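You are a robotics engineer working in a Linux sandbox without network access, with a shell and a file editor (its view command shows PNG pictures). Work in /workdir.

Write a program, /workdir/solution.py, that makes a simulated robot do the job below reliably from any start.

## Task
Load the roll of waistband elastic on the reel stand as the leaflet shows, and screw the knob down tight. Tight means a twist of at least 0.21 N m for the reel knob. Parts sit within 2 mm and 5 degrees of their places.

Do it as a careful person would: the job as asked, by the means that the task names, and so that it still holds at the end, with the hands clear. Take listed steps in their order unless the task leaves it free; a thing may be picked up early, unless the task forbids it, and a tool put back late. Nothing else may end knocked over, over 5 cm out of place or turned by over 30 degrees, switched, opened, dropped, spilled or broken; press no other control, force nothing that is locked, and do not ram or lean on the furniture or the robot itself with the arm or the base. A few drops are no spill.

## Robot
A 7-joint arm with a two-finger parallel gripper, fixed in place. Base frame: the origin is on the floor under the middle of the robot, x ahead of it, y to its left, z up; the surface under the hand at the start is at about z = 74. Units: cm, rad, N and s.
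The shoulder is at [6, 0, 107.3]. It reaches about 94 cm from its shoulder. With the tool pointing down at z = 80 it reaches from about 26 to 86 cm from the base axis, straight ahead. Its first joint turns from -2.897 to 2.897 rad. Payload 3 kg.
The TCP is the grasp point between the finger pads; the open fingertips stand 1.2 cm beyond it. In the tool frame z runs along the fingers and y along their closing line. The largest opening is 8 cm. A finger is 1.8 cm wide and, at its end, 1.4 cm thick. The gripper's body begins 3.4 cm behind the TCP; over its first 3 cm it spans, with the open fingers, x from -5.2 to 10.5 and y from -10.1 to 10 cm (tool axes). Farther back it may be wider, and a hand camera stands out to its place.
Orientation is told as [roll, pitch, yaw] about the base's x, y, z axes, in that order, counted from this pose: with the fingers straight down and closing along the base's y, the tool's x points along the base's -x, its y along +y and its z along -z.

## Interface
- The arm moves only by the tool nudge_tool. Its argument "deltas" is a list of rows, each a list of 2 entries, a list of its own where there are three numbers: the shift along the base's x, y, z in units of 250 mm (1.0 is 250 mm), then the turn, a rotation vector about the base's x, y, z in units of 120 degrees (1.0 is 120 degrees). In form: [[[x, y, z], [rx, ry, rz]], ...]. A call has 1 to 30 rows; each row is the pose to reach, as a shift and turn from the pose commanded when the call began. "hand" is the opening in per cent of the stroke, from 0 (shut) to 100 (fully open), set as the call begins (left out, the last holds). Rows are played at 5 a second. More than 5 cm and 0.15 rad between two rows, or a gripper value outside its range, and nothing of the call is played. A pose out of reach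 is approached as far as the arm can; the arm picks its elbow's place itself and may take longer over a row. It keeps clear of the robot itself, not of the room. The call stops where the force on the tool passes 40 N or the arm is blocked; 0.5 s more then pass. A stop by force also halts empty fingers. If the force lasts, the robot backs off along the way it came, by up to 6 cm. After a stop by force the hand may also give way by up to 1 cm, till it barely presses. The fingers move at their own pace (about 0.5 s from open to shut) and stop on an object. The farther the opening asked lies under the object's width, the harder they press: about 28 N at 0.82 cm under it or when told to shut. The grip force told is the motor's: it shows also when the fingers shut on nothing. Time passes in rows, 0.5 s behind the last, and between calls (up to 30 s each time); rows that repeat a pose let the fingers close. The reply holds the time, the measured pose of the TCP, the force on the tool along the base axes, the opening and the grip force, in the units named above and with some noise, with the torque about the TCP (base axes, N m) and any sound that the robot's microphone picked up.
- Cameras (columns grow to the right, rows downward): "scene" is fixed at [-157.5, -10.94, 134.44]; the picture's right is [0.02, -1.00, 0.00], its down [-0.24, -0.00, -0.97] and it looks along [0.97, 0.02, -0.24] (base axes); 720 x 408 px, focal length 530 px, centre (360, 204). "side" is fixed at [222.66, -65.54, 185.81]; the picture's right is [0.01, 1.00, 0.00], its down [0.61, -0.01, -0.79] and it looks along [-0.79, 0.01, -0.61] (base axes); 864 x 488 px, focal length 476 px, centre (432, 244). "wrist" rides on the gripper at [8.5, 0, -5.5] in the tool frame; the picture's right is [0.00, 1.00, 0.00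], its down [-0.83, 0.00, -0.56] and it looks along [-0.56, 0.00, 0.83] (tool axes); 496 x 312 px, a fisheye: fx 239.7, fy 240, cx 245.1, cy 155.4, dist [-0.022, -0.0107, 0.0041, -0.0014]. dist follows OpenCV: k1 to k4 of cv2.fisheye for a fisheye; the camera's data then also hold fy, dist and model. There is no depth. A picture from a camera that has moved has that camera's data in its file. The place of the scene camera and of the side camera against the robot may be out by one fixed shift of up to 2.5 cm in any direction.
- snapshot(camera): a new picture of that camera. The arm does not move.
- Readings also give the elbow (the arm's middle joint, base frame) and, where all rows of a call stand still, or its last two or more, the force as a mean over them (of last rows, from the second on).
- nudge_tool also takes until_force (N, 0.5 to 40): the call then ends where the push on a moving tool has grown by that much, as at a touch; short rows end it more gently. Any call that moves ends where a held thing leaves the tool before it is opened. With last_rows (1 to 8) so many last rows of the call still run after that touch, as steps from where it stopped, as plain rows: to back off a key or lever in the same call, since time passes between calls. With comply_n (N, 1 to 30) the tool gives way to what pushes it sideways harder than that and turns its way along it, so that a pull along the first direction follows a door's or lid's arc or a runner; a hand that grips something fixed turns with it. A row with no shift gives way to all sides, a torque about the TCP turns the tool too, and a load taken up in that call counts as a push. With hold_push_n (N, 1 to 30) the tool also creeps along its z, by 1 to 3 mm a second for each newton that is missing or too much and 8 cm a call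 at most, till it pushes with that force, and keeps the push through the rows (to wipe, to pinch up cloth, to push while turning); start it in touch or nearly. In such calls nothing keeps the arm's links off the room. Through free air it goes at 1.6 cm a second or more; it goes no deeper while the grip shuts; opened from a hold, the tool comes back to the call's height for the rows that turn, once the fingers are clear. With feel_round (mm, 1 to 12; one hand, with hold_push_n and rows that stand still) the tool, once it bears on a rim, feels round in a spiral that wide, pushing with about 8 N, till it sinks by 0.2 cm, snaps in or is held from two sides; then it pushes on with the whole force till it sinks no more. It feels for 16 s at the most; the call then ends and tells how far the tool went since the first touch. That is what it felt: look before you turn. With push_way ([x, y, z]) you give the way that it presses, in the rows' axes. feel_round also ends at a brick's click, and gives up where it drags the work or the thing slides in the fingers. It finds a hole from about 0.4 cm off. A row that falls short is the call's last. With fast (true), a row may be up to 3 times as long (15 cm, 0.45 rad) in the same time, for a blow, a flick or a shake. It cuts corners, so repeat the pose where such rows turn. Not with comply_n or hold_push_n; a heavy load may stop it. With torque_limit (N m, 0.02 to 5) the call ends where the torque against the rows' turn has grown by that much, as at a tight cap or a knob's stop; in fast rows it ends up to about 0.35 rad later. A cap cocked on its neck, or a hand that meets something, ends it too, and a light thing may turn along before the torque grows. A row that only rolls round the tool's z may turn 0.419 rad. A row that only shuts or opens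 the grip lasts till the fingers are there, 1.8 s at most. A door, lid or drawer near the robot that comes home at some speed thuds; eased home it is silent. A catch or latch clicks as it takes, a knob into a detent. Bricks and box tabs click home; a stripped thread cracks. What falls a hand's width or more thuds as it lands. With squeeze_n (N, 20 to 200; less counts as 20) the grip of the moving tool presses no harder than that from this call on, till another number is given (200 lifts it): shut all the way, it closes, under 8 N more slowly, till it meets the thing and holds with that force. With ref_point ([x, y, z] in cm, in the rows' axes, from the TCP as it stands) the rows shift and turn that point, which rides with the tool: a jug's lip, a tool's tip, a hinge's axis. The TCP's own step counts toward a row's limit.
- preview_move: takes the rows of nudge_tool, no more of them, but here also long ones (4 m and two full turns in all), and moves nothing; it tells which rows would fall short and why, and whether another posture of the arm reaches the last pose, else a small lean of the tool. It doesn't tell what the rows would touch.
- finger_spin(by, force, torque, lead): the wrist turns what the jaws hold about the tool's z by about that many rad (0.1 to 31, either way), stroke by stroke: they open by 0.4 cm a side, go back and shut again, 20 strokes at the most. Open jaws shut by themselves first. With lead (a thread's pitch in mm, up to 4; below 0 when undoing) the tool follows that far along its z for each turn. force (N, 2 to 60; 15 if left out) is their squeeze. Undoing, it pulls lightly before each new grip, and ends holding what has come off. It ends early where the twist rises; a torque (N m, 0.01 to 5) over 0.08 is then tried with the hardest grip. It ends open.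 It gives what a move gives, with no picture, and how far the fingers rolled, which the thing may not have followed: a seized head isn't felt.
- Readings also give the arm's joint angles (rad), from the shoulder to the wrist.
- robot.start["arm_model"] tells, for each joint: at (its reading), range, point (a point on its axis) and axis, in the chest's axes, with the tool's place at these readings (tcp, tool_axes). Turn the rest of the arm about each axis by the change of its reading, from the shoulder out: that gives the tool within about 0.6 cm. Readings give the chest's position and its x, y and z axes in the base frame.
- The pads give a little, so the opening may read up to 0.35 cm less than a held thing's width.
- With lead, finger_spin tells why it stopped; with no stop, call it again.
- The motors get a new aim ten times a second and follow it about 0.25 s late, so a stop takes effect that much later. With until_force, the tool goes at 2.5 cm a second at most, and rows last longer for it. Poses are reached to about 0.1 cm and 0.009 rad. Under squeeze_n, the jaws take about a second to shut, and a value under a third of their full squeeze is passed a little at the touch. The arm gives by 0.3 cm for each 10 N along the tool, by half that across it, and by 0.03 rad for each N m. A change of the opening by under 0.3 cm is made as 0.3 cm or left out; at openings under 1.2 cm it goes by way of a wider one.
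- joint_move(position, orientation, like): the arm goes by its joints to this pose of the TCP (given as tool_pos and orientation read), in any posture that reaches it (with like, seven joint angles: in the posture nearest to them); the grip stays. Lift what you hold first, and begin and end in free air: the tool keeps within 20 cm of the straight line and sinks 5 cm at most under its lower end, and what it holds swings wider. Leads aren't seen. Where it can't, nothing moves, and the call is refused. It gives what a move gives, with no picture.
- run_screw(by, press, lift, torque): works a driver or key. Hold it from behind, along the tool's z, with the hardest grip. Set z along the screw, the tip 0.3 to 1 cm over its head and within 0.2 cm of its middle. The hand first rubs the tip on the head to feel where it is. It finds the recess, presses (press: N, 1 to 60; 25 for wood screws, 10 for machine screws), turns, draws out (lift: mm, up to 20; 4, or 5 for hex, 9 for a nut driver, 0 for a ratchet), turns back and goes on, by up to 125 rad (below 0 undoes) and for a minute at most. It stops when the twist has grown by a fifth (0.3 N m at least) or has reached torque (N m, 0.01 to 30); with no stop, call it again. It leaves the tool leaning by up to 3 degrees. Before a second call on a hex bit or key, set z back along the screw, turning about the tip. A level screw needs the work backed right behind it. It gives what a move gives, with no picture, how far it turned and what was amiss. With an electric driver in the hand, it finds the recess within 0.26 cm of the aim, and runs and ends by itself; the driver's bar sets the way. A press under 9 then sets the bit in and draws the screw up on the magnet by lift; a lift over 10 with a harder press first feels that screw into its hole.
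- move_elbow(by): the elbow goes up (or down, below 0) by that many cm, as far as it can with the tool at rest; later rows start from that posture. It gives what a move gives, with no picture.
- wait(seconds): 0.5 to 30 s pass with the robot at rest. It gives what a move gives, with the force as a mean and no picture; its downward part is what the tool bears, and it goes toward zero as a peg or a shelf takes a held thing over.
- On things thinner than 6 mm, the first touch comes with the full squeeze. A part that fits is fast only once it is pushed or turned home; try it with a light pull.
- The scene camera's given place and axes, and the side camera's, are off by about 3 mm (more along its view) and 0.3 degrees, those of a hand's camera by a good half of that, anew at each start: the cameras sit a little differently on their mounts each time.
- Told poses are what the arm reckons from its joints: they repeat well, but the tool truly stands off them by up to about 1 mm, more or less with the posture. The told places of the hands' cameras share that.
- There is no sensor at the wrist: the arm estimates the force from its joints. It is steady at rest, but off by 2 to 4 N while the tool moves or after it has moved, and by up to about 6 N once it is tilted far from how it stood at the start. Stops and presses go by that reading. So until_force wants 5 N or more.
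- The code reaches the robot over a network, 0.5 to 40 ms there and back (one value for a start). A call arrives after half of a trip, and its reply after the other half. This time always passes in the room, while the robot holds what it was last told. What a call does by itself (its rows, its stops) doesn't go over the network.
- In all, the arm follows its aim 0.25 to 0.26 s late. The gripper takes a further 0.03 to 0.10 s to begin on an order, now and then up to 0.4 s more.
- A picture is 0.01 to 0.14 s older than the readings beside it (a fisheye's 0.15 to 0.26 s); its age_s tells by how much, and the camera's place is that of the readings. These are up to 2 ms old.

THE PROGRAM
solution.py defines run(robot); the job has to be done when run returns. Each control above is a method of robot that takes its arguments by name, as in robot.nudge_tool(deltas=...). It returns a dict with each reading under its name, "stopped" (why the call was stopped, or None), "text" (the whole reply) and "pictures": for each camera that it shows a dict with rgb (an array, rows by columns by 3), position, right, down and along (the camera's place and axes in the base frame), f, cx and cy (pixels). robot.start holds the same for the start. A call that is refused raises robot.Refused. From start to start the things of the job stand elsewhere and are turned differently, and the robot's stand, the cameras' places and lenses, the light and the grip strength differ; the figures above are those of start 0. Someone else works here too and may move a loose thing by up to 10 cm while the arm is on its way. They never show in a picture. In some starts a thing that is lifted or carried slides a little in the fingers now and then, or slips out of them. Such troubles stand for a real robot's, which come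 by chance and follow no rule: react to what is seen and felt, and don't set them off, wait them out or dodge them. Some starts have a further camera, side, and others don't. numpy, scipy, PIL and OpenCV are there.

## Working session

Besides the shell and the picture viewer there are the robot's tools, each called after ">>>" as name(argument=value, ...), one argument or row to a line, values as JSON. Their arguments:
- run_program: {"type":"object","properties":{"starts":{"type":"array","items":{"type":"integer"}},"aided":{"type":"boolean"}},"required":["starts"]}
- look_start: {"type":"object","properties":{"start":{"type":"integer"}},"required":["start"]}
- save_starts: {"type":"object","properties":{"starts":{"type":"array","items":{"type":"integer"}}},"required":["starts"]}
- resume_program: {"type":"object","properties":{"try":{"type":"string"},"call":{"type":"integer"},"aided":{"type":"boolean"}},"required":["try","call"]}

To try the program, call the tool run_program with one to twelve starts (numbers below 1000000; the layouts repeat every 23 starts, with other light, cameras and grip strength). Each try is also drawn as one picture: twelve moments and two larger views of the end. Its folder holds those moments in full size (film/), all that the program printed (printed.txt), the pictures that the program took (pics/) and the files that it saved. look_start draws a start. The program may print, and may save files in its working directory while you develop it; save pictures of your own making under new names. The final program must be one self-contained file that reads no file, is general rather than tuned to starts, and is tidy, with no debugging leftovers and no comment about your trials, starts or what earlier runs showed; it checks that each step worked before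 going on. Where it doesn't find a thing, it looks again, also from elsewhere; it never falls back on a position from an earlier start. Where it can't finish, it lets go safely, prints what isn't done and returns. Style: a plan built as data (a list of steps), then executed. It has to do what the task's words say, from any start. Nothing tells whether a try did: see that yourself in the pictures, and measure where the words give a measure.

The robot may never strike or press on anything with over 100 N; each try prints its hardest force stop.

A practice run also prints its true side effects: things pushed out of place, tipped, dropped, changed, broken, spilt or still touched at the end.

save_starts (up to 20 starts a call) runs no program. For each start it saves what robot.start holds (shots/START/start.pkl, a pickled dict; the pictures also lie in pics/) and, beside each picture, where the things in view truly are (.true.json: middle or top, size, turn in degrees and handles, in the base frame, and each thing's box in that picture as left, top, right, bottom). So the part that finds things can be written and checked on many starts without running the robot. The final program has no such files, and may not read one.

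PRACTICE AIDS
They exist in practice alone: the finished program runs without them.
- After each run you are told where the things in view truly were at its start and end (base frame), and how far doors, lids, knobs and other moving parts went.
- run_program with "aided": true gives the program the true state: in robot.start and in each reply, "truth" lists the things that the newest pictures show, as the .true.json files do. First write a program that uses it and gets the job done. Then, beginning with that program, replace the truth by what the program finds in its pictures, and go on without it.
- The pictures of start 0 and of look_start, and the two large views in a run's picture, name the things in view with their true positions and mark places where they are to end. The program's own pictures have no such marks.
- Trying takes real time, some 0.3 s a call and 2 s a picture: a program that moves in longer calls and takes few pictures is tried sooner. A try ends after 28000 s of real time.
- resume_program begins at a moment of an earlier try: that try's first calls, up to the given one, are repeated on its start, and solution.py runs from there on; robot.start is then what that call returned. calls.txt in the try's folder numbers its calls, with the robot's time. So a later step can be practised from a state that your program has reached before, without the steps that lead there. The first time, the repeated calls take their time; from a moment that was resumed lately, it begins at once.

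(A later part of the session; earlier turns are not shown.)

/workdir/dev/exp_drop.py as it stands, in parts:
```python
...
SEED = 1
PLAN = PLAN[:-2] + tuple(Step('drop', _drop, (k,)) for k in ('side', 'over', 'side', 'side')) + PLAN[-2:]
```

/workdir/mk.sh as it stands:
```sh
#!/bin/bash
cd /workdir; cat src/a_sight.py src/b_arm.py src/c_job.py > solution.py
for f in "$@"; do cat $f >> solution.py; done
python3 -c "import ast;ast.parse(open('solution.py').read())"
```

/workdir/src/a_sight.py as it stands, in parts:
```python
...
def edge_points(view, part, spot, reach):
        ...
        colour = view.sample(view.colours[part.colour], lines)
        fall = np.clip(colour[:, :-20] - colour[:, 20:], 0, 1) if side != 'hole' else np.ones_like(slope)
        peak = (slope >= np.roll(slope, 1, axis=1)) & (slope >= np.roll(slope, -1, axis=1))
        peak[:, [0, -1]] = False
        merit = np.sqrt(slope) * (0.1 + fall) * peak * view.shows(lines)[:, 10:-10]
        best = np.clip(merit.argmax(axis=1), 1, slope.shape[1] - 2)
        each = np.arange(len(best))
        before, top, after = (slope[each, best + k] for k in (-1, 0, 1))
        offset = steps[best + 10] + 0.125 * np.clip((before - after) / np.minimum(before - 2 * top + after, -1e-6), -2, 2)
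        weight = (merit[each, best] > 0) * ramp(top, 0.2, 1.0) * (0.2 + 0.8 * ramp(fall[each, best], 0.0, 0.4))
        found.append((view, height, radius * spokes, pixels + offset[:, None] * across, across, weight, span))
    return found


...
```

```bash
cd /workdir && sed -n 1,400p src/c_job.py
```

```text
# ---------------------------------------------------------------- the job

@dataclass(frozen=True)
class Fitting:
    """How a part is held and where it goes. Heights on the stand count from the stand's foot."""
    width: float         # of what the jaws close on
    offset: float        # from the part's axis to the middle of that
    grip: float          # TCP over the part's foot
    rock: float          # how far the closing jaws may tip it, rad
    skew: float          # how askew it should at most lie in the jaws, rad
    entry: float         # its foot meets what it goes over
    seat: float          # its foot when it is home
    lowest: float        # the TCP, with the hand still clear of the spindle and the core
    lean: float = 0.0    # of the hand at least, so that a finger inside the part stays off the spindle, rad

    @property
    def opening(self):
        return self.width + 1.4


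FITTINGS = {
    LOWER: Fitting(width=2.8, offset=0.0, grip=2.4, rock=0.04, skew=0.2, entry=8.8, seat=3.0, lowest=5.7),
    CORE: Fitting(width=5.0, offset=0.0, grip=2.2, rock=0.12, skew=0.2, entry=5.6, seat=3.3, lowest=5.7),
    ROLL: Fitting(width=3.1, offset=3.95, grip=2.6, rock=0.47, skew=0.2, entry=5.8, seat=3.3, lowest=7.7, lean=0.21),
    UPPER: Fitting(width=2.8, offset=0.0, grip=2.0, rock=0.04, skew=0.2, entry=8.8, seat=5.8, lowest=5.7),
    KNOB: Fitting(width=3.15, offset=0.0, grip=1.8, rock=0.2, skew=0.03, entry=8.8, seat=7.9, lowest=5.7),
}
PITCH = 1.25             # of the stud, mm
TORQUES = (0.3, 0.3, 0.3, 0.3, 0.25, 0.25)      # N m asked of the knob, call by call; tight is 0.21 or more
OVER = STAND.height + 1.5                # a carried part's foot passes over the spindle at this height
CLEAR = TABLE + STAND.height + 4.0       # at this height the fingers pass over everything on the table
CROWDED = 13.5                           # nearer to the spindle than this, the reel is in the upright hand's way
ATTEMPTS = 12
ROUND_THE_MAST = ((2.6, 46.0, 118.0, -1.57), (3.1, 40.0, 122.0, -1.57), (3.1, 26.0, 122.0, -1.57),
                  (3.1, 14.0, 122.0, 0.0), (1.5, 14.0, 122.0, 0.0))      # direction, distance, height and spin


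class Setback(Exception):
    """A step did not work out, and may be tried again."""


class Stuck(Exception):
    """The job cannot be finished."""


def finger_points(opening):
    """Points on the two fingers, in the tool's axes."""
    return np.array([[x, side * (opening / 2 + y), z] for side in (-1, 1) for x in (-0.9, 0.0, 0.9)
                     for y, z in ((0.0, 1.2), (1.4, 1.2), (1.5, -0.6), (2.6, -3.2))])


PALM_POINTS = np.array([[x, y, np.interp(x, (-5.2, -4.4, 7.6, 10.5), (-4.6, -3.4, -3.4, -5.3)) - back]
                        for x, y, back in product(np.linspace(-5.2, 10.5, 17), np.linspace(-10.1, 10.1, 21), (0, 2, 4, 6))
                        if abs(x) < 5.3 or abs(y) < 6])


def clearance(points, part, spot):
    """How far the points stay from a part, taken as a disc with a post in its middle."""
    height = (points - spot.foot) @ spot.axis
    distance = np.linalg.norm(points - spot.foot - height[:, None] * spot.axis, axis=1)
    disc = np.maximum(distance - part.radius, height - (part.height if part.radius < 6 else part.face))
    post = np.maximum(distance - 1.4, height - part.height)
    return float(np.minimum(disc, post).min())


def crowding(pose, opening, obstacles):
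    """By how much the hand comes nearer than 0.8 cm to the obstacles, or its body to the boards."""
    palm = pose.point + PALM_POINTS @ pose.axes.T
    hand = np.vstack([pose.point + finger_points(opening) @ pose.axes.T, palm])
    return max(0.8 - min([clearance(hand, *other) for other in obstacles] + [palm[:, 2].min() - BOARD]), 0.0)


def drawn_in(pose):
    """The pose, raised over everything and brought so near that the hand can turn freely."""
    direction, distance = bearing(pose.point)
    return Pose(point_at(direction, min(distance, 64.0), CLEAR), pose.axes)


def righting_tip(axis):
    """How far to tip the hand to stand up a thing with this axis in the jaws, as far as the table leaves room."""
    return np.clip(np.arctan2(axis[0], -axis[2]), np.radians(-25), np.radians(50))


def seat_height(part):
    return FITTINGS[part].seat if part in FITTINGS else 0.0


def apart(one, other):
    return float(np.linalg.norm((one.foot - other.foot)[:2]))


class Job:
    """What is known of the table, and the skills that the plan's steps are made of."""

    def __init__(self, robot):
        self.arm = Arm(robot)
        self.known = {}          # where each part was last seen
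        self.stack = [STAND]     # what sits on the spindle's axis, from the bottom up
        self.laid_out = {}       # where each part lay when it was first taken
        self.taken_at = {}       # the pose in which it was last taken off the table
        self.held = None         # the part in the jaws
        self.hold = None         # and where it lies in the tool's axes
        self.spin = 0.0          # of the hand about the fingers

    # ---- looking

    def travel(self, *goals, **options):
        if not self.arm.move(*goals, **options):
            raise Setback('the arm was stopped on its way')

    def go_over(self, pose, **options):
        """Go to a pose by a way that passes over everything on the table."""
        goals = [end.at_height(CLEAR) for end in (self.arm.aim, pose) if end.point[2] < CLEAR - 0.5]
        self.travel(*goals, pose, **options)

    def come_forward(self):
        """Bring the hand before the robot. A forearm that is caught at the robot's mast is first drawn in past it."""
        ahead = posed(point_at(np.clip(bearing(self.arm.aim.point)[0], -1.2, 1.2), 49.0, TABLE + 38.0))
        if self.arm.meets_body(ahead):
            self.arm.move(*[posed(point_at(*place), spin) for *place, spin in ROUND_THE_MAST], rest=0)
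        self.travel(ahead, hand=100)

    def look(self):
        """A picture, less what the held part hides."""
        view = self.arm.look()
        if self.held:
            view.hide_part(self.held, self.held_spot())
        return view

    def uncovered(self):
        """The parts of the stack whose faces show from above."""
        return [part for number, part in enumerate(self.stack, 1)
                if all(other.radius < part.radius - 0.5 for other in self.stack[number:])]

    def guesses(self, view, part):
        """Places where a part may lie by its colour: on the table, or on the stand and what is on it."""
        if part in self.stack:
            zones = [(seat_height(part), 0.0, np.inf)]       # its level, and its least and most distance from the stand
        else:
            zones = [(0.4, STAND.radius + 0.5, 50.0 if part.radius < 5 else np.inf)]
        if part in self.taken_at and part not in self.stack:
            zones += [(FITTINGS[part].entry, 0.0, part.radius + 1.0)]
            zones += [(seat_height(other) + other.face, 0.0, STAND.radius + part.radius) for other in self.uncovered()]
        for level, least, most in zones:
            for score, guess in candidates(view, part, TABLE + level):
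                fits = least <= apart(guess, self.known[STAND]) < most if STAND in self.known else most == np.inf
                if fits and 30 < bearing(guess.foot)[1] < 95:
                    yield score, guess

    def sight(self, view, part):
        """The likeliest place of a part in a view, or None."""
        found = []
        for score, guess in self.guesses(view, part):
            spot = measure_guess(view, part, guess)
            if spot.quality > (0.25 / score if part is KNOB else 0.7):
                found.append(replace(spot, quality=spot.quality * score))
        return max(found, key=lambda spot: spot.quality, default=None)

    def look_over(self, direction):
        """Note the parts that show from high up in this direction."""
        self.travel(posed(point_at(direction, 49.0, TABLE + 38.0)), hand=100)
        view = self.look()
        for part in PARTS:
            spot = self.sight(view, part)
            if spot and (part not in self.known or spot.quality > self.known[part].quality):
                self.known[part] = spot
            if spot and part is STAND:
                view.hide(np.vstack([spot.at(height) + 2.0 * spot.spokes(8) for height in (1.0, STAND.height)]))

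    def survey(self):
        """Turn until the stand shows, then look about it for the other parts."""
        first = bearing(self.arm.pose.point)[0]
        for direction in first + np.array([0.0, -0.6, 0.6, -1.2, 1.2, -1.8, 1.8]):
            if STAND not in self.known and abs(direction) < 1.9:
                self.look_over(direction)
        if STAND not in self.known:
            raise Stuck('the reel stand was not found')
        for direction in bearing(self.known[STAND].foot)[0] + np.array([0.0, -0.45, 0.45]):
            if len(self.known) < len(PARTS):
                self.look_over(direction)

    def lookouts(self, part):
        """Poses to look for a part from: about where it was, then over the whole table."""
        direction, distance = bearing(self.known.get(part, self.known[STAND]).foot)
        middle = bearing(self.known[STAND].foot)[0]
        distance = np.clip(distance, 48.0, 72.0)
        if self.held:
            for by in (18.0, -18.0, 26.0, -26.0):
                yield posed(point_at(direction + by / distance, distance - 4.0, TABLE + 18.0))
            return
        yield posed(point_at(direction, distance - 2.0, TABLE + 24.0))
        for distance, height, turns in ((49.0, 38.0, (0.0, -0.45, 0.45)), (68.0, 30.0, (0.35, 0.0, -0.35)),
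                                        (40.0, 30.0, (-0.4, 0.4))):
            for by in turns:
                yield posed(point_at(middle + by, distance, TABLE + height))

    def close_look(self, part):
        """Look at a part from just over where it was last seen. Gives the view, or None if it is not there."""
        for _ in range(3):
            last = self.known[part]
            direction, distance = bearing(last.foot)
            height = CLEAR + 2.0 * (apart(last, self.known[STAND]) < STAND.radius)
            self.go_over(posed(point_at(direction, min(distance, 79.0), height), self.spin), hand=100)
            view = self.look()
            spot = self.sight(view, part)
            if not spot:
                return None
            self.known[part] = spot
            if apart(spot, last) < 3.0:
                return view
        return None

    def find(self, part):
        """Measure a part from close by; where it is gone, search for it."""
        view = self.close_look(part) if part in self.known else None
        for pose in self.lookouts(part):
            if view:
                break
            self.go_over(pose, hand=100)
            spot = self.sight(self.look(), part)
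            if spot:
                self.known[part] = spot
                view = self.close_look(part)
        if not view:
            raise Stuck(f'the {part.name} was not found')
        return view

    def calibrate(self, part):
        """Find how far the camera sits from its told place, by measuring one part from several sides."""
        views = [self.find(part)]
        over = self.arm.aim.point
        for spin, lean in ((0.0, -0.4), (1.1, 0.0), (-1.1, 0.0)):
            self.travel(posed(over, spin, lean))
            views.append(self.look())
        spots = [measure([view], part, self.known[part]) for view in views]
        terms = np.vstack([np.c_[np.eye(3), -view.axes.T] for view in views] + [0.1 * np.eye(6)[3:]])
        feet = np.concatenate([spot.foot for spot in spots] + [np.zeros(3)])
        answer = np.linalg.lstsq(terms, feet, rcond=None)[0]
        if min(spot.quality for spot in spots) < 0.6 or np.abs(terms @ answer - feet).max() > 0.25:
            raise Setback('the pictures of the hand camera do not agree')
        self.arm.camera_error += answer[3:]

    # ---- the stand and what is on it

    def on_stand(self, height):
        return Spot(self.known[STAND].foot + height * UP, UP)

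    def seat_of(self, part):
        return self.on_stand(seat_height(part))

    def reel(self):
        return [(part, self.seat_of(part)) for part in self.stack]

    def stand_is_under(self, part, spot):
        """Put the stand, and all that is on it, under a part of the stack that was just measured."""
        self.known[STAND] = Spot(np.r_[spot.at(part.face)[:2], self.known[STAND].foot[2]], UP)
        for other in self.stack[1:]:
            self.known[other] = self.seat_of(other)

    def track_stand(self, view):
        """Measure the stand by the topmost wide rim on it. False if it is not where it was."""
        rim = [part for part in self.stack if part.radius > 6][-1]
        for part in self.stack[self.stack.index(rim) + 1:]:
            view.hide_part(part, self.seat_of(part))
        spot = measure([view], rim, self.seat_of(rim), 0.8, (1.0, 0.01, 0.002))
        if spot.quality < 0.5 or apart(spot, self.known[STAND]) > 1.0:
            return False
        self.stand_is_under(rim, spot)
        return True

    def find_stand(self):
        """Find the stand anew, with an empty hand or past a held part."""
        top = [part for part in self.stack if part.radius > 5][-1]
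        if not self.held:
            self.spin = 0.0
            self.find(top)
            self.stand_is_under(top, self.known[top])
            return
        for pose in self.lookouts(top):
            self.carry(pose)
            spot = self.sight(self.look(), top)
            if spot:
                self.stand_is_under(top, spot)
                return
        raise Setback('the stand does not show past the held part')

    def measure_stand(self):
        self.spin = 0.0
        self.find(STAND)

    # ---- picking up

    def obstacles(self, part, view):
        """What lies about a part: the stack, and the loose parts near it, also as this view shows them."""
        found = self.reel()
        for other in PARTS:
            if other is not part and other not in self.stack and other in self.known:
                if apart(self.known[other], self.known[part]) < other.radius + 18.0:
                    found += [(other, spot) for spot in (self.known[other], self.sight(view, other)) if spot]
        return found

    def plan_grasp(self, part, obstacles):
        """The grasp in reach that keeps the hand clearest and holds the part straightest: (pose, spin)."""
        fitting, spot = FITTINGS[part], self.known[part]
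        fingers = finger_points(fitting.opening)
        floor = part.face if part.radius > 6 else 0.0
        tilt = turn(np.cross(UP, spot.axis))
        wanted = -np.pi / 2 if fitting.offset else 0.0
        options = []
        for spin in np.radians(np.arange(-105, 106, 15)):
            wall = np.copysign(fitting.offset, spin) * (tilt @ posed(spot.foot, spin).axes[:, 1])
            for lean in np.arange(fitting.lean, 0.46, 0.015):
                axes = tilt @ posed(spot.foot, spin, lean).axes
                sunk = -(fingers @ axes.T @ spot.axis).min()
                pose = Pose(spot.at(max(fitting.grip, floor + sunk + 0.15)) + wall, axes)
                if pose.in_reach():
                    break
            skew, rock = np.abs(np.arcsin(spot.axis @ axes[:, :2]))
            if not pose.in_reach() or rock > fitting.rock:
                continue
            cost = 0.2 * abs(spin - wanted) + 2 * lean + 1.5 * (skew > fitting.skew)
            options.append((cost + 4 * crowding(pose, fitting.opening, obstacles), spin, pose))
        if not options:
            raise Stuck(f'the {part.name} is out of reach')
        _, spin, pose = min(options, key=lambda option: option[0])
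        return pose, spin

    def confirm(self, part, views):
        """Take one more picture of a part on the way to it. Gives how far all of them move its grip."""
        view, last = self.look(), self.known[part]
        alone = measure([view], part, last, 0.4, (0.3, 0.1, 0.02))
        if alone.quality < (0.35 if part is KNOB else 0.6) or apart(alone, last) > 0.5:
            raise Setback(f'the {part.name} is no longer where it was')
        views.append(view)
        self.known[part] = measure(views, part, last, 0.2, (1.0, 0.5, 0.01 if part is KNOB else 0.1))
        return self.known[part].at(FITTINGS[part].grip) - last.at(FITTINGS[part].grip)

    def pick(self, part, view):
        """Take the part that was just measured in this view."""
        fitting, views = FITTINGS[part], [view]
        grasp, self.spin = self.plan_grasp(part, self.obstacles(part, view))
        self.travel(Pose(self.arm.aim.point, grasp.axes), grasp.drawn_back(4.5), hand=fitting.opening / 8 * 100)
        for least in (0.0, 0.15):
            change = self.confirm(part, views)
            grasp = grasp.shifted(change)
            if np.linalg.norm(change) >= least and not self.arm.creep(grasp, pace=0.4, rest=2):
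                raise Setback(f'the fingers met something on the way to the {part.name}')
        self.arm.shut()
        self.laid_out.setdefault(part, self.known[part].foot)
        if apart(self.known[part], self.known[STAND]) > STAND.radius + part.radius or part not in self.taken_at:
            self.taken_at[part] = grasp
        lying = self.arm.pose.to_tool(self.known[part])
        kept = [1, bool(fitting.offset), 1]      # the jaws centre and square up what they take across its middle
        axis = unit(lying.axis * kept)
        self.held, self.hold = part, Spot(lying.at(fitting.grip) * kept - fitting.grip * axis, axis)
        self.check_grip()

    def held_spot(self):
        return self.arm.pose.to_base(self.hold)

    def check_grip(self):
        part = self.held
        if not -1.3 < self.arm.gap - FITTINGS[part].width < 0.6:
            self.known[part], self.held = Spot(np.r_[self.held_spot().foot[:2], TABLE], UP), None
            raise Setback(f'the {part.name} is not in the jaws')

    # ---- carrying and putting on

    def carry(self, *goals):
        arrived = self.arm.move(*goals, pace=2.0, hand=0)
        self.check_grip()
        if not arrived:
            raise Setback('the arm was stopped on its way')

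    def holding_at(self, height):
        """The pose that holds the part upright on the spindle's axis, with its foot at this height."""
        foot = self.on_stand(height).foot
        axes = posed(foot, self.spin).axes
        lean = np.cross(axes @ self.hold.axis, UP)
        axes = turn(unit(lean) * np.arcsin(np.linalg.norm(lean))) @ axes
        pose = Pose(foot - axes @ self.hold.foot, axes)
        if not pose.in_reach(spare=0.0):
            raise Stuck('the spindle is out of reach')
        return pose

    def lifted_to(self, z):
        """The pose straight over this one at which the held part's lowest edge is at least this high."""
        spot = self.held_spot()
        edge = (spot.foot + self.held.radius * spot.spokes(24))[:, 2].min()
        return self.arm.aim.shifted(max(z - edge, 0.0) * UP)

    def bring_over_stand(self):
        """Carry the part low to the stand's side, then up and over the spindle."""
        away = (self.held_spot().foot - self.known[STAND].foot) * [1, 1, 0]
        spare = np.linalg.norm(away) - self.held.radius - STAND.radius - 1.5
        goals = [self.lifted_to(TABLE + OVER)]
        if spare > 1.5:
            low = self.lifted_to(TABLE + 5.0)
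```

```bash
cd /workdir && sed -n 400,770p src/c_job.py
```

```text
            low = self.lifted_to(TABLE + 5.0)
            goals = [low] + [pose.shifted(-spare * unit(away)) for pose in (low, goals[0])]
        self.carry(*goals, self.holding_at(OVER))

    def measure_hold(self, view):
        """See how the held part lies in the jaws now."""
        part, sway = (KNOB_HELD, (0.03, 0.3, 0.003)) if self.held is KNOB else (self.held, (0.5, 0.5, 0.1))
        spot = max((measure([view], part, self.held_spot(), reach, sway) for reach in (0.3, 1.0)),
                   key=lambda spot: spot.quality)
        if spot.quality < 0.35:
            raise Setback(f'the {part.name} lies askew in the jaws')
        self.hold = self.arm.pose.to_tool(spot)
        view.hide_part(part, spot)

    def line_up(self, height):
        """Hold the part over the spindle with its foot at this height, by sight."""
        for leeway in (0.08, 0.08, 0.1, 0.12, 0.15, 0.2, 0.3):
            view = self.arm.look()
            self.measure_hold(view)
            if not self.track_stand(view):
                self.carry(self.lifted_to(TABLE + OVER))
                self.find_stand()
                self.carry(self.holding_at(OVER))
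                continue
            spot, goal = self.held_spot(), self.holding_at(height)
            miss = self.on_stand(height).foot - spot.foot
            across, there = np.linalg.norm(miss[:2]), abs(miss[2]) < 0.25
            if there and across < leeway and spot.axis[2] > np.cos(0.04):
                return
            if there:
                goal = goal.shifted(0.5 * (self.arm.aim.point - self.arm.pose.point))
            level = [goal.at_height(max(self.arm.aim.point[2], goal.point[2]))] if across > 0.3 else []
            self.carry(*level, goal)
        raise Setback(f'the {self.held.name} does not line up with the spindle')

    def foot_height(self):
        return self.held_spot().foot[2] - self.known[STAND].foot[2]

    def lower(self, pace):
        """Let the part down toward its seat, as far as it goes and the hand has room. True without a touch."""
        fitting = FITTINGS[self.held]
        drop = min(self.foot_height() - fitting.seat - 0.05,
                   self.arm.pose.point[2] - self.known[STAND].foot[2] - fitting.lowest)
        arrived = drop < 0.1 or self.arm.creep(self.arm.aim.shifted(-drop * UP), pace)
        self.check_grip()
        return arrived

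    def lift_off(self, height):
        """Draw the held part back up to this height. False if it holds fast on the stand against a light pull."""
        free = any(self.arm.creep(self.lifted_to(TABLE + height), pace=0.15) for _ in range(3))
        self.check_grip()
        return free

    def thread_on(self):
        """Slide the held part over the spindle, the hub or the core."""
        entry = FITTINGS[self.held].entry
        for _ in range(3):
            self.line_up(entry + 0.5)
            if not self.lower(0.25) and self.foot_height() > entry - 0.6:
                self.arm.press(7)
                if self.foot_height() > entry - 0.7:
                    self.arm.feel_for_hole(8)
                self.arm.ease_off(self.known[STAND].foot[2] + FITTINGS[self.held].lowest)
                self.check_grip()
            self.measure_hold(self.arm.look())
            if self.foot_height() < entry - 0.4 or not self.lift_off(entry + 1.2):
                return
        raise Setback(f'the {self.held.name} does not go on')

    def let_go(self):
        width = self.arm.gap + (0.38 if FITTINGS[self.held].offset else 1.2)
        self.known[self.held], self.held = self.held_spot(), None
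        self.arm.open_to(width)
        self.arm.move(self.arm.aim.at_height(max(self.arm.aim.point[2] + 3.0, CLEAR + 2.0)), pace=1.5, rest=0)

    def set_down(self, pose):
        """Carry the held part over everything to this pose of the hand, and leave it there."""
        high = self.lifted_to(TABLE + OVER)
        self.carry(high, pose.at_height(max(high.point[2], CLEAR)), pose.shifted(1.5 * UP))
        self.arm.creep(pose, pace=0.2)
        self.let_go()

    def is_home(self, part):
        """Look whether the part sits level on its seat."""
        self.go_over(posed(self.known[STAND].foot, self.spin).at_height(CLEAR + 2.0), hand=100)
        wide = part.radius > 5
        spot = measure([self.look()], part, self.seat_of(part), 0.6, (1.0, 0.5, 0.05 if wide else 0.01))
        miss = spot.foot - self.seat_of(part).foot
        return (spot.quality > 0.6 and np.linalg.norm(miss[:2]) < 0.5 and abs(miss[2]) < (0.2 if wide else 0.35)
                and spot.axis[2] > np.cos(0.06))

    def press_home(self, part):
        """Press a cocked ring down with the open fingertips, one of them on its high side."""
        axis, seat = self.known[part].axis, self.seat_of(part)
        spin = (np.arctan2(axis[1], axis[0]) - bearing(seat.foot)[0]) % np.pi - np.pi / 2
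        goal = posed(seat.at(part.height + 1.25), spin)
        self.go_over(goal.at_height(CLEAR - 3.0), hand=100)
        self.arm.creep(goal, force=12)

    def mount(self, part):
        """Put a part in its place on the stand."""
        self.spin = -np.pi / 2 if FITTINGS[part].offset else 0.0
        view = self.find(part)
        centred = apart(self.known[part], self.known[STAND]) < 0.6
        if centred and FITTINGS[part].offset:
            self.press_home(part)
        elif not centred or self.known[part].foot[2] > self.seat_of(part).foot[2] + 0.3:
            self.pick(part, view)
            self.bring_over_stand()
            self.thread_on()
            self.let_go()
        if not self.is_home(part):
            self.find_stand()
            raise Setback(f'the {part.name} is not home')
        self.stack.append(part)

    def centre_roll(self):
        """The play of the core and of the roll adds up: slide the roll to the middle under the open fingertips."""
        for leeway in (0.1, 0.1, 0.1, 0.12, 0.15, 0.2, 0.25):
            self.go_over(posed(self.known[STAND].foot).at_height(CLEAR + 2.0), hand=100)
            view = self.look()
            roll = measure([view], ROLL, self.seat_of(ROLL), 0.6, (1.0, 0.01, 0.002))
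            if not self.track_stand(view) or roll.quality < 0.5:
                self.find_stand()
                continue
            miss = (self.seat_of(ROLL).foot - roll.foot) * [1, 1, 0]
            if np.linalg.norm(miss) < leeway:
                return
            self.travel(posed(roll.at(ROLL.height + 3.0)), rest=0)
            self.arm.creep(posed(roll.at(ROLL.height + 1.4)), pace=0.4)
            self.arm.drag(miss, push=6)
        raise Setback('the roll does not come to the middle')

    # ---- the knob

    def knob_height(self):
        """Look at the knob on the stud: how far it is over its seat, or None if it is not there."""
        view = self.look()
        if not self.track_stand(view):
            return None
        spot = max((measure([view], KNOB_CROWN, self.on_stand(seat_height(KNOB) + over), 0.3, (0.05, 0.5, 0.003))
                    for over in (0.0, 0.35, 0.7)), key=lambda spot: spot.quality)
        return spot.foot[2] - self.seat_of(KNOB).foot[2] if spot.quality > 0.5 else None

    def knob_pose(self, view):
        """Look at the knob, which this view shows, from two more sides. Gives how it lies."""
        views, over, middle = [view], self.arm.aim.point, self.known[KNOB].at(KNOB.face)
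        for spin in (-1.5, 1.5):
            pose = posed(over, spin)
            self.travel(pose.shifted(3.0 * pose.axes[:, 0]))
            views.append(self.look())
        if apart(self.known[KNOB], self.known[STAND]) > UPPER.radius:
            for view, (part, spot) in product(views, self.reel()):
                view.hide_part(part, spot)
        lying = knob_lying(views, middle)
        if not lying:
            raise Setback('it does not show how the knob lies')
        return lying

    def plan_righting(self, lying):
        """The grasp in reach that has room and lets the hand turn the knob furthest toward upright."""
        opening, floor = FITTINGS[KNOB].opening, knob_points(lying)[:, 2].min()
        reel = self.reel()[:1] if floor > self.seat_of(ROLL).foot[2] else self.reel()
        options = []
        for spin, tip in product(np.radians(np.arange(-100, 101, 5)), np.radians(np.arange(-25, 41, 5))):
            for lean in np.radians(np.arange(0, 25, 3)):
                pose = posed(lying.at(KNOB.face), spin, lean, tip)
                pose = pose.at_height(max(pose.point[2], floor + 0.2 - (finger_points(opening) @ pose.axes[2]).min()))
                if pose.in_reach() and pose.drawn_back(4.5).in_reach():
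                    axis = pose.to_tool(lying).axis
                    tilt_left = abs(np.arctan2(axis[0], -axis[2]) - righting_tip(axis))
                    cost = tilt_left + 3 * abs(axis[1]) + lean + 0.2 * abs(tip) + 0.05 * abs(spin)
                    options.append((cost + 4 * crowding(pose, opening, reel), pose))
                    break
        if not options:
            raise Stuck('the reel knob is out of reach')
        return min(options, key=lambda option: option[0])[1]

    def under_tcp(self, pose):
        """How far the held knob and the fingers reach below the TCP in this pose."""
        return -(np.vstack([knob_points(self.hold), finger_points(self.arm.gap)]) @ pose.axes[2]).min()

    def plan_standing(self):
        """The handiest pose that stands the held knob up on a board, midway between where two parts lay."""
        places = [(one + other) / 2 for one, other in combinations(self.laid_out.values(), 2)
                  if np.linalg.norm(one - other) < 28.0]
        options = []
        for place, spin in product(places, np.radians(np.arange(-90, 91, 15))):
            pose = posed(place, spin, tip=righting_tip(self.hold.axis))
            pose = pose.at_height(BOARD + 0.15 + self.under_tcp(pose))
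            room = apart(Spot(place, UP), self.known[STAND])
            if pose.in_reach() and room > CROWDED + 1.5:
                effort = len(path(self.arm.aim, pose, 1.0, False))
                options.append((effort + 2 * max(21.0 - room, 0.0) + 100 * crowding(pose, 5.0, self.reel()), pose))
        if not options:
            raise Stuck('there is no room to stand the knob up')
        return min(options, key=lambda option: option[0])[1]

    def low_way(self, goal):
        """The lowest way to over the goal that keeps the hand and the knob off the reel and the boards."""
        start = self.arm.aim
        for rise in (2.0, 3.5, 5.0, 7.0):
            way = [start.drawn_back(rise), goal.shifted(rise * UP)]
            if all(pose.in_reach() and pose.point[2] - self.under_tcp(pose) > BOARD + 0.5
                   and not crowding(pose, self.arm.gap, self.reel()) for pose in path(*way, 1.0, False)):
                return way
        back = start.drawn_back(4.5)
        return [back, back.at_height(CLEAR), drawn_in(back), drawn_in(goal), goal.at_height(CLEAR)]

    def right_knob(self, lying):
        """Take the knob as it lies, turn it toward upright, and set it down in the open."""
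        grasp = self.plan_righting(lying)
        before = grasp.drawn_back(4.5)
        self.travel(drawn_in(self.arm.aim), drawn_in(before), hand=FITTINGS[KNOB].opening / 8 * 100)
        self.go_over(before, until_force=12)
        if not self.arm.creep(grasp, pace=0.2, rest=2) and np.linalg.norm(self.arm.pose.point - grasp.point) > 1.2:
            raise Setback('the fingers met something on the way to the reel knob')
        self.arm.shut()
        self.held, self.hold = KNOB, grasp.to_tool(lying)
        self.taken_at.setdefault(KNOB, grasp)
        self.check_grip()
        goal = self.plan_standing()
        self.carry(*self.low_way(goal))
        self.arm.creep(goal, pace=0.25)
        self.let_go()

    def knob_in_the_open(self):
        """Find the knob. If it has fallen over or is too near the reel for the hand, stand it up in the open."""
        for _ in range(ATTEMPTS):
            self.spin = 0.0
            view = self.find(KNOB)
            crowded = apart(self.known[KNOB], self.known[STAND]) < CROWDED
            if not crowded and KNOB not in self.taken_at:
                return view
            lying = self.knob_pose(view)
            if not crowded and lying.axis[2] > 0.9:
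                return self.find(KNOB)
            self.right_knob(lying)
        raise Stuck('the knob cannot be stood up')

    def start_knob(self):
        """Set the knob on the stud and give it its first turn."""
        self.pick(KNOB, self.knob_in_the_open())
        self.bring_over_stand()
        for _ in range(3):
            self.line_up(STAND.height + 0.5)
            self.lower(0.1)
            found = self.arm.feel_for_hole(5)
            self.check_grip()
            if found or not self.lift_off(OVER):
                break
        else:
            raise Setback('the knob does not find the stud')
        self.known[KNOB], self.held = self.held_spot(), None
        self.arm.screw(np.pi, TORQUES[0], PITCH)

    def fasten(self):
        """Screw the knob on until it is down on the flange and tight."""
        if KNOB in self.taken_at:
            self.find_stand()
        if KNOB not in self.taken_at or self.knob_height() is None:
            self.start_knob()
        over = self.knob_between_jaws()
        for torque in TORQUES:
            heading = self.arm.pose.axes[:, 1]
            upright = turn(np.arctan2(-heading[0], heading[1]) * UP) @ DOWN
            if not self.arm.creep(Pose(self.seat_of(KNOB).at(max(over, 0.0) + FITTINGS[KNOB].grip), upright)):
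                raise Setback('the fingers met something at the knob')
            tight = self.arm.screw(31.0, torque, PITCH)
            over = self.knob_between_jaws()
            if tight and over < 0.2:
                return
        raise Stuck('the knob does not come tight')

    def knob_between_jaws(self):
        """Open the jaws round the knob and give its height over its seat."""
        self.arm.open_to(FITTINGS[KNOB].width + 1.6)
        over = self.knob_height()
        if over is None:
            raise Setback('the knob is not on the stud')
        return over

    # ---- ending

    def withdraw(self):
        """Take the hand clear, and check the loaded reel once more."""
        self.travel(self.arm.aim.at_height(CLEAR + 2.0))
        self.travel(posed(self.arm.aim.point), hand=100)
        over = self.knob_height()
        self.retire()
        if over is None or over > 0.3:
            raise Stuck('the knob is not down on the reel')

    def retire(self):
        direction, distance = bearing(self.arm.aim.point)
        self.arm.move(posed(point_at(direction, min(distance, 55.0), TABLE + 30.0)))

    def free_hand(self):
        """After a setback: set down what is held, and draw the fingers back."""
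        if self.held:
            with suppress(Setback):
                self.set_down(self.taken_at[self.held])
                self.find_stand()
                return
        if self.held:
            raise Stuck(f'the {self.held.name} could not be set down')
        self.arm.open_to(self.arm.gap + 0.5)
        if self.arm.aim.point[2] < CLEAR:
            self.arm.move(self.arm.aim.drawn_back(4.0), rest=0)

    def give_up(self):
        """Let go safely, and take the hand clear."""
        with suppress(Setback, Stuck):
            self.free_hand()
        if self.held:
            self.arm.creep(self.arm.aim.at_height(TABLE + 2.0))
            self.let_go()
        self.arm.move(self.arm.aim.at_height(max(self.arm.aim.point[2], CLEAR + 2.0)))
        self.retire()


@dataclass(frozen=True)
class Step:
    title: str
    action: object
    arguments: tuple = ()


PLAN = (
    Step('bring the hand forward', Job.come_forward),
    Step('find the parts', Job.survey),
    Step('check the hand camera', Job.calibrate, (LOWER,)),
    Step('measure the stand', Job.measure_stand),
    Step('put the lower flange on the spindle', Job.mount, (LOWER,)),
    Step('put the core over its hub', Job.mount, (CORE,)),
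    Step('put the roll over the core', Job.mount, (ROLL,)),
    Step('centre the roll', Job.centre_roll),
    Step('put the upper flange on', Job.mount, (UPPER,)),
    Step('screw the knob down tight', Job.fasten),
    Step('take the hand clear and check the reel', Job.withdraw),
)


def carry_out(job, step):
    """Do a step, and do it again after a setback."""
    for _ in range(ATTEMPTS):
        try:
            return step.action(job, *step.arguments)
        except Setback as setback:
            print(f'Trying again: {setback}.')
            job.free_hand()
    raise Stuck('too many setbacks')


def run(robot):
    job = Job(robot)
    for number, step in enumerate(PLAN):
        try:
            carry_out(job, step)
        except (Stuck, robot.Refused) as trouble:
            print(f'Stopped: {trouble}. Not done: ' + '; '.join(left.title for left in PLAN[number:]) + '.')
            with suppress(robot.Refused):
                job.give_up()
            return
        print(f'Done: {step.title}.')
```

```bash
cd /workdir && awk 'length > 120 {print FILENAME": "FNR": "length}' src/*.py; grep -l crack runs/*/log.txt | head; python3 -m pyflakes --version 2>/dev/null; df -h /workdir | tail -1; nproc
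```

```text
src/a_sight.py: 190: 122
src/c_job.py: 55: 122
/dev/vda        252G  4.5G   77G   6% /
2
```

```bash
cd /workdir && python3 - <<'E'
import re
p='src/a_sight.py'; s=open(p).read()
s=s.replace("""        offset = steps[best + 10] + 0.125 * np.clip((before - after) / np.minimum(before - 2 * top + after, -1e-6), -2, 2)
""","""        bend = np.minimum(before - 2 * top + after, -1e-6)
        offset = steps[best + 10] + 0.125 * np.clip((before - after) / bend, -2, 2)
""")
open(p,'w').write(s)
p='src/c_job.py'; s=open(p).read()
s=s.replace("""PALM_POINTS = np.array([[x, y, np.interp(x, (-5.2, -4.4, 7.6, 10.5), (-4.6, -3.4, -3.4, -5.3)) - back]
                        for x, y, back in product(np.linspace(-5.2, 10.5, 17), np.linspace(-10.1, 10.1, 21), (0, 2, 4, 6))
                        if abs(x) < 5.3 or abs(y) < 6])
""","""PALM_POINTS = np.array([[x, y, np.interp(x, (-5.2, -4.4, 7.6, 10.5), (-4.6, -3.4, -3.4, -5.3)) - back]
                        for x in np.linspace(-5.2, 10.5, 17) for y in np.linspace(-10.1, 10.1, 21)
                        for back in (0, 2, 4, 6) if abs(x) < 5.3 or abs(y) < 6])
""")
s=s.replace("PLAN = (\n","PLAN = [\n").replace("""Job.withdraw),
)""","""Job.withdraw),
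]""")
open(p,'w').write(s)
E
sed -i "s/PLAN\[:-2\] + tuple(/PLAN[:-2] + list(/" dev/exp_drop.py; awk 'length > 120 {print FILENAME": "FNR": "length}' src/*.py; ./mk.sh dev/hook.py; tail -5 solution.py
```

```text
_run = run
def run(robot):
    try: _run(_Robot(robot))
    except Exception: _log(_tb.format_exc()); raise
    _log('camera error', _JOB[0].arm.camera_error)
```

>>> run_program(
  starts=[2020,2021,2022,2023,2024,2025,2026,2027,2028,2029,2030,2031],
)

```text
start 2020: the program ran to its end; ended at 431 s after 163 calls; force stops 0; side effects: none; picture: runs/035_start2020/film.png
truly, at the start (base frame, cm): reel stand middle [58.3, -25.6, 78.4], turned -91.0 degrees; lower flange middle [50.4, -5.6, 76.1], turned 17.0 degrees; reel core middle [53.5, -41.0, 76.0], turned -90.0 degrees; elastic roll middle [67.9, -42.2, 76.0], turned 74.0 degrees; upper flange middle [70.9, 4.5, 75.8], turned -84.0 degrees; reel knob middle [53.5, -49.0, 75.8], turned -90.0 degrees; elastic board middle [61.0, -44.5, 74.4], turned -90.0 degrees; flange board middle [62.5, -4.5, 74.4], turned -90.0 degrees
truly, at the end (base frame, cm): reel stand middle [58.3, -25.6, 78.4], turned -93.0 degrees; lower flange middle [58.2, -25.6, 78.3], turned -7.0 degrees; reel core middle [58.3, -25.6, 78.5], turned -70.0 degrees; elastic roll middle [58.2, -25.6, 78.5], turned 79.0 degrees; upper flange middle [58.3, -25.7, 80.8], turned -117.0 degrees; reel knob middle [58.3, -25.6, 82.9], turned -111.0 degrees; elastic board middle [61.0, -44.5, 74.4], turned -90.0 degrees; flange board middle [62.5, -4.5, 74.4], turned -90.0 degrees; leaflet middle [89.5, -24.5, 87.3], turned -90.0 degrees
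Trying again: the reel core is no longer where it was.
Trying again: the reel core is not in the jaws.
Trying again: the elastic roll is not in the jaws.

start 2021: the program ran to its end; ended at 375 s after 126 calls; force stops 0; side effects: none; picture: runs/035_start2021/film.png
truly, at the start (base frame, cm): reel stand middle [60.3, -24.1, 78.4], turned -83.0 degrees; lower flange middle [50.5, 3.7, 76.1], turned -19.0 degrees; reel core middle [53.5, -41.0, 76.0], turned -90.0 degrees; elastic roll middle [69.5, -51.2, 76.0], turned -175.0 degrees; upper flange middle [70.5, -4.5, 75.8], turned -90.0 degrees; reel knob middle [53.5, -49.0, 75.8], turned -90.0 degrees
truly, at the end (base frame, cm): reel stand middle [60.3, -24.1, 78.4], turned -83.0 degrees; lower flange middle [60.3, -24.1, 78.3], turned -48.0 degrees; reel core middle [60.3, -24.1, 78.5], turned -73.0 degrees; elastic roll middle [60.2, -24.2, 78.5], turned -160.0 degrees; upper flange middle [60.3, -24.0, 80.8], turned -112.0 degrees; reel knob middle [60.3, -24.1, 82.9], turned -102.0 degrees; flange board middle [62.5, -4.5, 74.4], turned -90.0 degrees; elastic board middle [61.0, -44.5, 74.4], turned -90.0 degrees; leaflet middle [89.5, -24.5, 87.3], turned -90.0 degrees
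Trying again: the upper flange is no longer where it was.

start 2022: the program ran to its end; ended at 409 s after 138 calls; force stops 0; side effects: none; picture: runs/035_start2022/film.png
truly, at the start (base frame, cm): reel stand middle [59.7, -26.3, 78.4], turned -92.0 degrees; lower flange middle [51.3, 0.8, 76.1], turned 177.0 degrees; reel core middle [54.0, -40.8, 76.0], turned -89.0 degrees; elastic roll middle [71.5, -44.3, 76.0], turned -104.0 degrees; upper flange middle [68.9, 4.2, 75.8], turned -97.0 degrees; reel knob middle [60.4, -39.8, 75.8], turned -168.0 degrees; elastic board middle [61.5, -44.1, 74.4], turned -89.0 degrees; flange board middle [62.5, -4.5, 74.4], turned -90.0 degrees
truly, at the end (base frame, cm): reel stand middle [59.7, -26.3, 78.4], turned -92.0 degrees; lower flange middle [59.7, -26.3, 78.3], turned 150.0 degrees; reel core middle [59.7, -26.3, 78.5], turned -75.0 degrees; elastic roll middle [59.7, -26.3, 78.5], turned -96.0 degrees; upper flange middle [59.7, -26.3, 80.8], turned -128.0 degrees; reel knob middle [59.7, -26.3, 82.9], turned 168.0 degrees; elastic board middle [61.5, -44.1, 74.4], turned -89.0 degrees; flange board middle [62.5, -4.5, 74.4], turned -90.0 degrees; leaflet middle [89.5, -24.5, 87.3], turned -90.0 degrees

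start 2023: the program ran to its end; ended at 383 s after 128 calls; force stops 0; side effects: none; picture: runs/035_start2023/film.png
truly, at the start (base frame, cm): reel stand middle [62.6, -20.6, 78.4], turned -87.0 degrees; lower flange middle [52.0, 6.8, 76.1], turned -124.0 degrees; reel core middle [56.1, -33.7, 76.0], turned 35.0 degrees; elastic roll middle [66.7, -45.9, 76.0], turned -81.0 degrees; upper flange middle [70.5, 0.5, 75.8], turned -90.0 degrees; reel knob middle [53.3, -43.3, 75.8], turned -98.0 degrees; flange board middle [62.5, 0.5, 74.4], turned -90.0 degrees; elastic board middle [61.4, -40.0, 74.4], turned -98.0 degrees
truly, at the end (base frame, cm): reel stand middle [62.4, -20.6, 78.4], turned -90.0 degrees; lower flange middle [62.4, -20.6, 78.3], turned -155.0 degrees; reel core middle [62.4, -20.6, 78.5], turned 55.0 degrees; elastic roll middle [62.4, -20.5, 78.5], turned -66.0 degrees; upper flange middle [62.4, -20.5, 80.8], turned -113.0 degrees; reel knob middle [62.4, -20.6, 82.9], turned -109.0 degrees; flange board middle [62.5, 0.5, 74.4], turned -90.0 degrees; elastic board middle [61.4, -40.0, 74.4], turned -98.0 degrees; leaflet middle [89.5, -19.5, 87.3], turned -90.0 degrees
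truly, parts that move: pink gift box right side turns from 90 (shut) to 0 (open) degrees: 0 at the start, 0 to 0 on the way, 0 at the end; pink gift box right lid wing turns from 90 (shut) to 0 (open) degrees: 0 at the start, 0 to 0 on the way, 0 at the end

start 2024: the program ran to its end; ended at 351 s after 128 calls; force stops 0; side effects: none; picture: runs/035_start2024/film.png
truly, at the start (base frame, cm): reel stand middle [23.8, 65.2, 78.4], turned -11.0 degrees; lower flange middle [-2.0, 56.4, 76.1], turned -128.0 degrees; reel core middle [38.5, 61.2, 76.0], turned 166.0 degrees; elastic roll middle [40.8, 73.5, 76.0], turned -87.0 degrees; upper flange middle [4.5, 75.5, 75.8], turned 0.0 degrees; reel knob middle [47.0, 63.1, 75.8], turned -144.0 degrees
truly, at the end (base frame, cm): reel stand middle [23.7, 65.2, 78.4], turned -11.0 degrees; lower flange middle [23.8, 65.2, 78.3], turned -151.0 degrees; reel core middle [23.8, 65.1, 78.5], turned 180.0 degrees; elastic roll middle [23.7, 65.1, 78.5], turned -77.0 degrees; upper flange middle [23.7, 65.1, 80.8], turned -21.0 degrees; reel knob middle [23.7, 65.2, 82.9], turned -157.0 degrees; flange board middle [4.5, 67.5, 74.4], turned 0.0 degrees; elastic board middle [44.8, 67.7, 74.4], turned 5.0 degrees
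Trying again: the upper flange is not in the jaws.

start 2025: the program ran to its end; ended at 355 s after 124 calls; force stops 0; side effects: none; picture: runs/035_start2025/film.png
truly, at the start (base frame, cm): reel stand middle [24.4, 69.8, 78.4], turned 0.0 degrees; lower flange middle [-2.5, 60.8, 76.1], turned 42.0 degrees; reel core middle [39.3, 67.0, 76.0], turned 121.0 degrees; elastic roll middle [41.2, 80.5, 76.0], turned 25.0 degrees; upper flange middle [4.5, 80.5, 75.8], turned 0.0 degrees; reel knob middle [47.6, 65.9, 75.8], turned -177.0 degrees; flange board middle [4.5, 72.5, 74.4], turned 0.0 degrees; pink gift box right side middle [3.8, 44.7, 58.3], turned to 0.0 degrees (shut 90.0, open 0.0)
truly, at the end (base frame, cm): reel stand middle [24.4, 69.8, 78.4], turned 0.0 degrees; lower flange middle [24.4, 69.8, 78.3], turned 24.0 degrees; reel core middle [24.4, 69.7, 78.5], turned 135.0 degrees; elastic roll middle [24.4, 69.7, 78.5], turned 34.0 degrees; upper flange middle [24.4, 69.7, 80.8], turned -20.0 degrees; reel knob middle [24.4, 69.8, 82.9], turned 175.0 degrees; flange board middle [4.5, 72.5, 74.4], turned 0.0 degrees; elastic board middle [44.5, 71.0, 74.4], turned 0.0 degrees
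truly, parts that move: pink gift box right side turns from 90 (shut) to 0 (open) degrees: 0 at the start, 0 to 0 on the way, 0 at the end
Trying again: the reel core is no longer where it was.

start 2026: the program ran to its end; ended at 337 s after 118 calls; force stops 0; side effects: none; picture: runs/035_start2026/film.png
truly, at the start (base frame, cm): reel stand middle [63.9, -25.1, 78.4], turned -94.0 degrees; lower flange middle [59.5, -4.5, 76.1], turned -90.0 degrees; reel core middle [58.5, -41.0, 76.0], turned -90.0 degrees; elastic roll middle [73.0, -54.1, 75.9], turned 166.0 degrees; upper flange middle [75.5, -4.5, 75.8], turned -90.0 degrees; reel knob middle [60.4, -48.5, 75.8], turned 8.0 degrees
truly, at the end (base frame, cm): reel stand middle [63.9, -25.1, 78.4], turned -94.0 degrees; lower flange middle [64.0, -25.1, 78.3], turned -109.0 degrees; reel core middle [63.9, -25.0, 78.5], turned -75.0 degrees; elastic roll middle [63.9, -25.1, 78.5], turned -179.0 degrees; upper flange middle [63.9, -25.2, 80.8], turned -109.0 degrees; reel knob middle [63.9, -25.1, 82.9], turned 10.0 degrees; flange board middle [67.5, -4.5, 74.4], turned -90.0 degrees; elastic board middle [66.0, -44.5, 74.4], turned -90.0 degrees; leaflet middle [94.5, -24.5, 87.3], turned -90.0 degrees

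start 2027: the program ran to its end; ended at 353 s after 122 calls; force stops 0; side effects: none; picture: runs/035_start2027/film.png
truly, at the start (base frame, cm): reel stand middle [58.6, -23.5, 78.4], turned -97.0 degrees; lower flange middle [52.5, 3.9, 76.1], turned -94.0 degrees; reel core middle [54.8, -38.4, 76.0], turned 67.0 degrees; elastic roll middle [66.1, -51.3, 76.0], turned -72.0 degrees; upper flange middle [70.5, -4.5, 75.8], turned -90.0 degrees; reel knob middle [53.0, -46.9, 75.8], turned -93.0 degrees; flange board middle [62.5, -4.5, 74.4], turned -90.0 degrees
truly, at the end (base frame, cm): reel stand middle [58.4, -23.5, 78.4], turned -97.0 degrees; lower flange middle [58.4, -23.6, 78.3], turned -124.0 degrees; reel core middle [58.4, -23.5, 78.5], turned 81.0 degrees; elastic roll middle [58.4, -23.6, 78.5], turned -56.0 degrees; upper flange middle [58.4, -23.5, 80.8], turned -110.0 degrees; reel knob middle [58.4, -23.5, 82.9], turned -111.0 degrees; flange board middle [62.5, -4.5, 74.4], turned -90.0 degrees; elastic board middle [60.5, -44.1, 74.4], turned -93.0 degrees; leaflet middle [87.7, -36.6, 87.3], turned -88.0 degrees

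start 2028: the program ran to its end; ended at 417 s after 138 calls; force stops 0; side effects: none; picture: runs/035_start2028/film.png
truly, at the start (base frame, cm): reel stand middle [63.4, -32.2, 78.4], turned -89.0 degrees; lower flange middle [50.9, -10.4, 76.1], turned -97.0 degrees; reel core middle [53.4, -47.9, 76.0], turned -92.0 degrees; elastic roll middle [70.1, -60.4, 76.0], turned -30.0 degrees; upper flange middle [69.4, -6.6, 75.8], turned -88.0 degrees; reel knob middle [53.6, -57.7, 75.8], turned -89.0 degrees; flange board middle [61.6, -14.2, 74.4], turned -88.0 degrees
truly, at the end (base frame, cm): reel stand middle [69.8, -34.1, 78.4], turned -94.0 degrees; lower flange middle [69.8, -34.1, 78.3], turned -114.0 degrees; reel core middle [69.8, -34.1, 78.5], turned -77.0 degrees; elastic roll middle [69.8, -34.1, 78.5], turned -20.0 degrees; upper flange middle [69.8, -34.0, 80.8], turned -113.0 degrees; reel knob middle [69.8, -34.1, 82.9], turned -107.0 degrees; flange board middle [61.6, -14.2, 74.4], turned -88.0 degrees; elastic board middle [61.0, -53.0, 74.4], turned -89.0 degrees; leaflet middle [89.5, -34.5, 87.3], turned -90.0 degrees
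Trying again: the knob is not on the stud.

start 2029: the program ran to its end; ended at 345 s after 119 calls; force stops 0; side effects: none; picture: runs/035_start2029/film.png
truly, at the start (base frame, cm): reel stand middle [63.7, -24.6, 78.4], turned -84.0 degrees; lower flange middle [50.4, -2.8, 76.1], turned -72.0 degrees; reel core middle [53.5, -41.0, 76.0], turned -90.0 degrees; elastic roll middle [69.5, -46.6, 76.0], turned -68.0 degrees; upper flange middle [70.5, -4.5, 75.8], turned -90.0 degrees; reel knob middle [53.5, -49.0, 75.8], turned -90.0 degrees; flange board middle [62.5, -4.5, 74.4], turned -90.0 degrees
truly, at the end (base frame, cm): reel stand middle [63.7, -24.6, 78.4], turned -84.0 degrees; lower flange middle [63.7, -24.6, 78.3], turned -91.0 degrees; reel core middle [63.8, -24.6, 78.5], turned -68.0 degrees; elastic roll middle [63.7, -24.7, 78.5], turned -57.0 degrees; upper flange middle [63.7, -24.6, 80.8], turned -110.0 degrees; reel knob middle [63.7, -24.6, 82.9], turned -88.0 degrees; flange board middle [62.5, -4.5, 74.4], turned -90.0 degrees; elastic board middle [61.0, -44.5, 74.4], turned -90.0 degrees; leaflet middle [89.5, -24.5, 87.3], turned -90.0 degrees

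start 2030: the program ran to its end; ended at 370 s after 129 calls; force stops 0; side effects: none; picture: runs/035_start2030/film.png
truly, at the start (base frame, cm): reel stand middle [30.0, 67.7, 78.4], turned -11.0 degrees; lower flange middle [9.5, 59.5, 76.1], turned 0.0 degrees; reel core middle [46.0, 59.7, 76.0], turned -49.0 degrees; elastic roll middle [57.0, 71.6, 76.0], turned 168.0 degrees; upper flange middle [9.5, 75.5, 75.8], turned 0.0 degrees; reel knob middle [54.0, 58.5, 75.8], turned 0.0 degrees
truly, at the end (base frame, cm): reel stand middle [30.0, 67.7, 78.4], turned -11.0 degrees; lower flange middle [30.0, 67.7, 78.3], turned -16.0 degrees; reel core middle [30.0, 67.6, 78.5], turned -34.0 degrees; elastic roll middle [30.1, 67.6, 78.5], turned -177.0 degrees; upper flange middle [30.0, 67.7, 80.8], turned -17.0 degrees; reel knob middle [30.0, 67.7, 82.9], turned -12.0 degrees; flange board middle [9.5, 67.5, 74.4], turned 0.0 degrees; elastic board middle [49.5, 66.0, 74.4], turned 0.0 degrees
Trying again: the reel knob is no longer where it was.

start 2031: the program ran to its end; ended at 363 s after 118 calls; force stops 0; side effects: none; picture: runs/035_start2031/film.png
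truly, at the start (base frame, cm): reel stand middle [27.8, 64.9, 78.4], turned 1.0 degrees; lower flange middle [9.1, 56.7, 76.1], turned 172.0 degrees; reel core middle [43.5, 60.6, 76.0], turned -71.0 degrees; elastic roll middle [57.2, 71.9, 76.0], turned 171.0 degrees; upper flange middle [9.5, 75.5, 75.8], turned 0.0 degrees; reel knob middle [51.8, 60.9, 75.8], turned 63.0 degrees
truly, at the end (base frame, cm): reel stand middle [27.7, 64.9, 78.4], turned 1.0 degrees; lower flange middle [27.8, 64.9, 78.3], turned 157.0 degrees; reel core middle [27.8, 64.8, 78.5], turned -58.0 degrees; elastic roll middle [27.7, 64.8, 78.5], turned -172.0 degrees; upper flange middle [27.7, 64.9, 80.8], turned -16.0 degrees; reel knob middle [27.7, 64.9, 82.9], turned 44.0 degrees; flange board middle [9.5, 67.5, 74.4], turned 0.0 degrees; elastic board middle [49.8, 66.5, 74.4], turned -4.0 degrees
```

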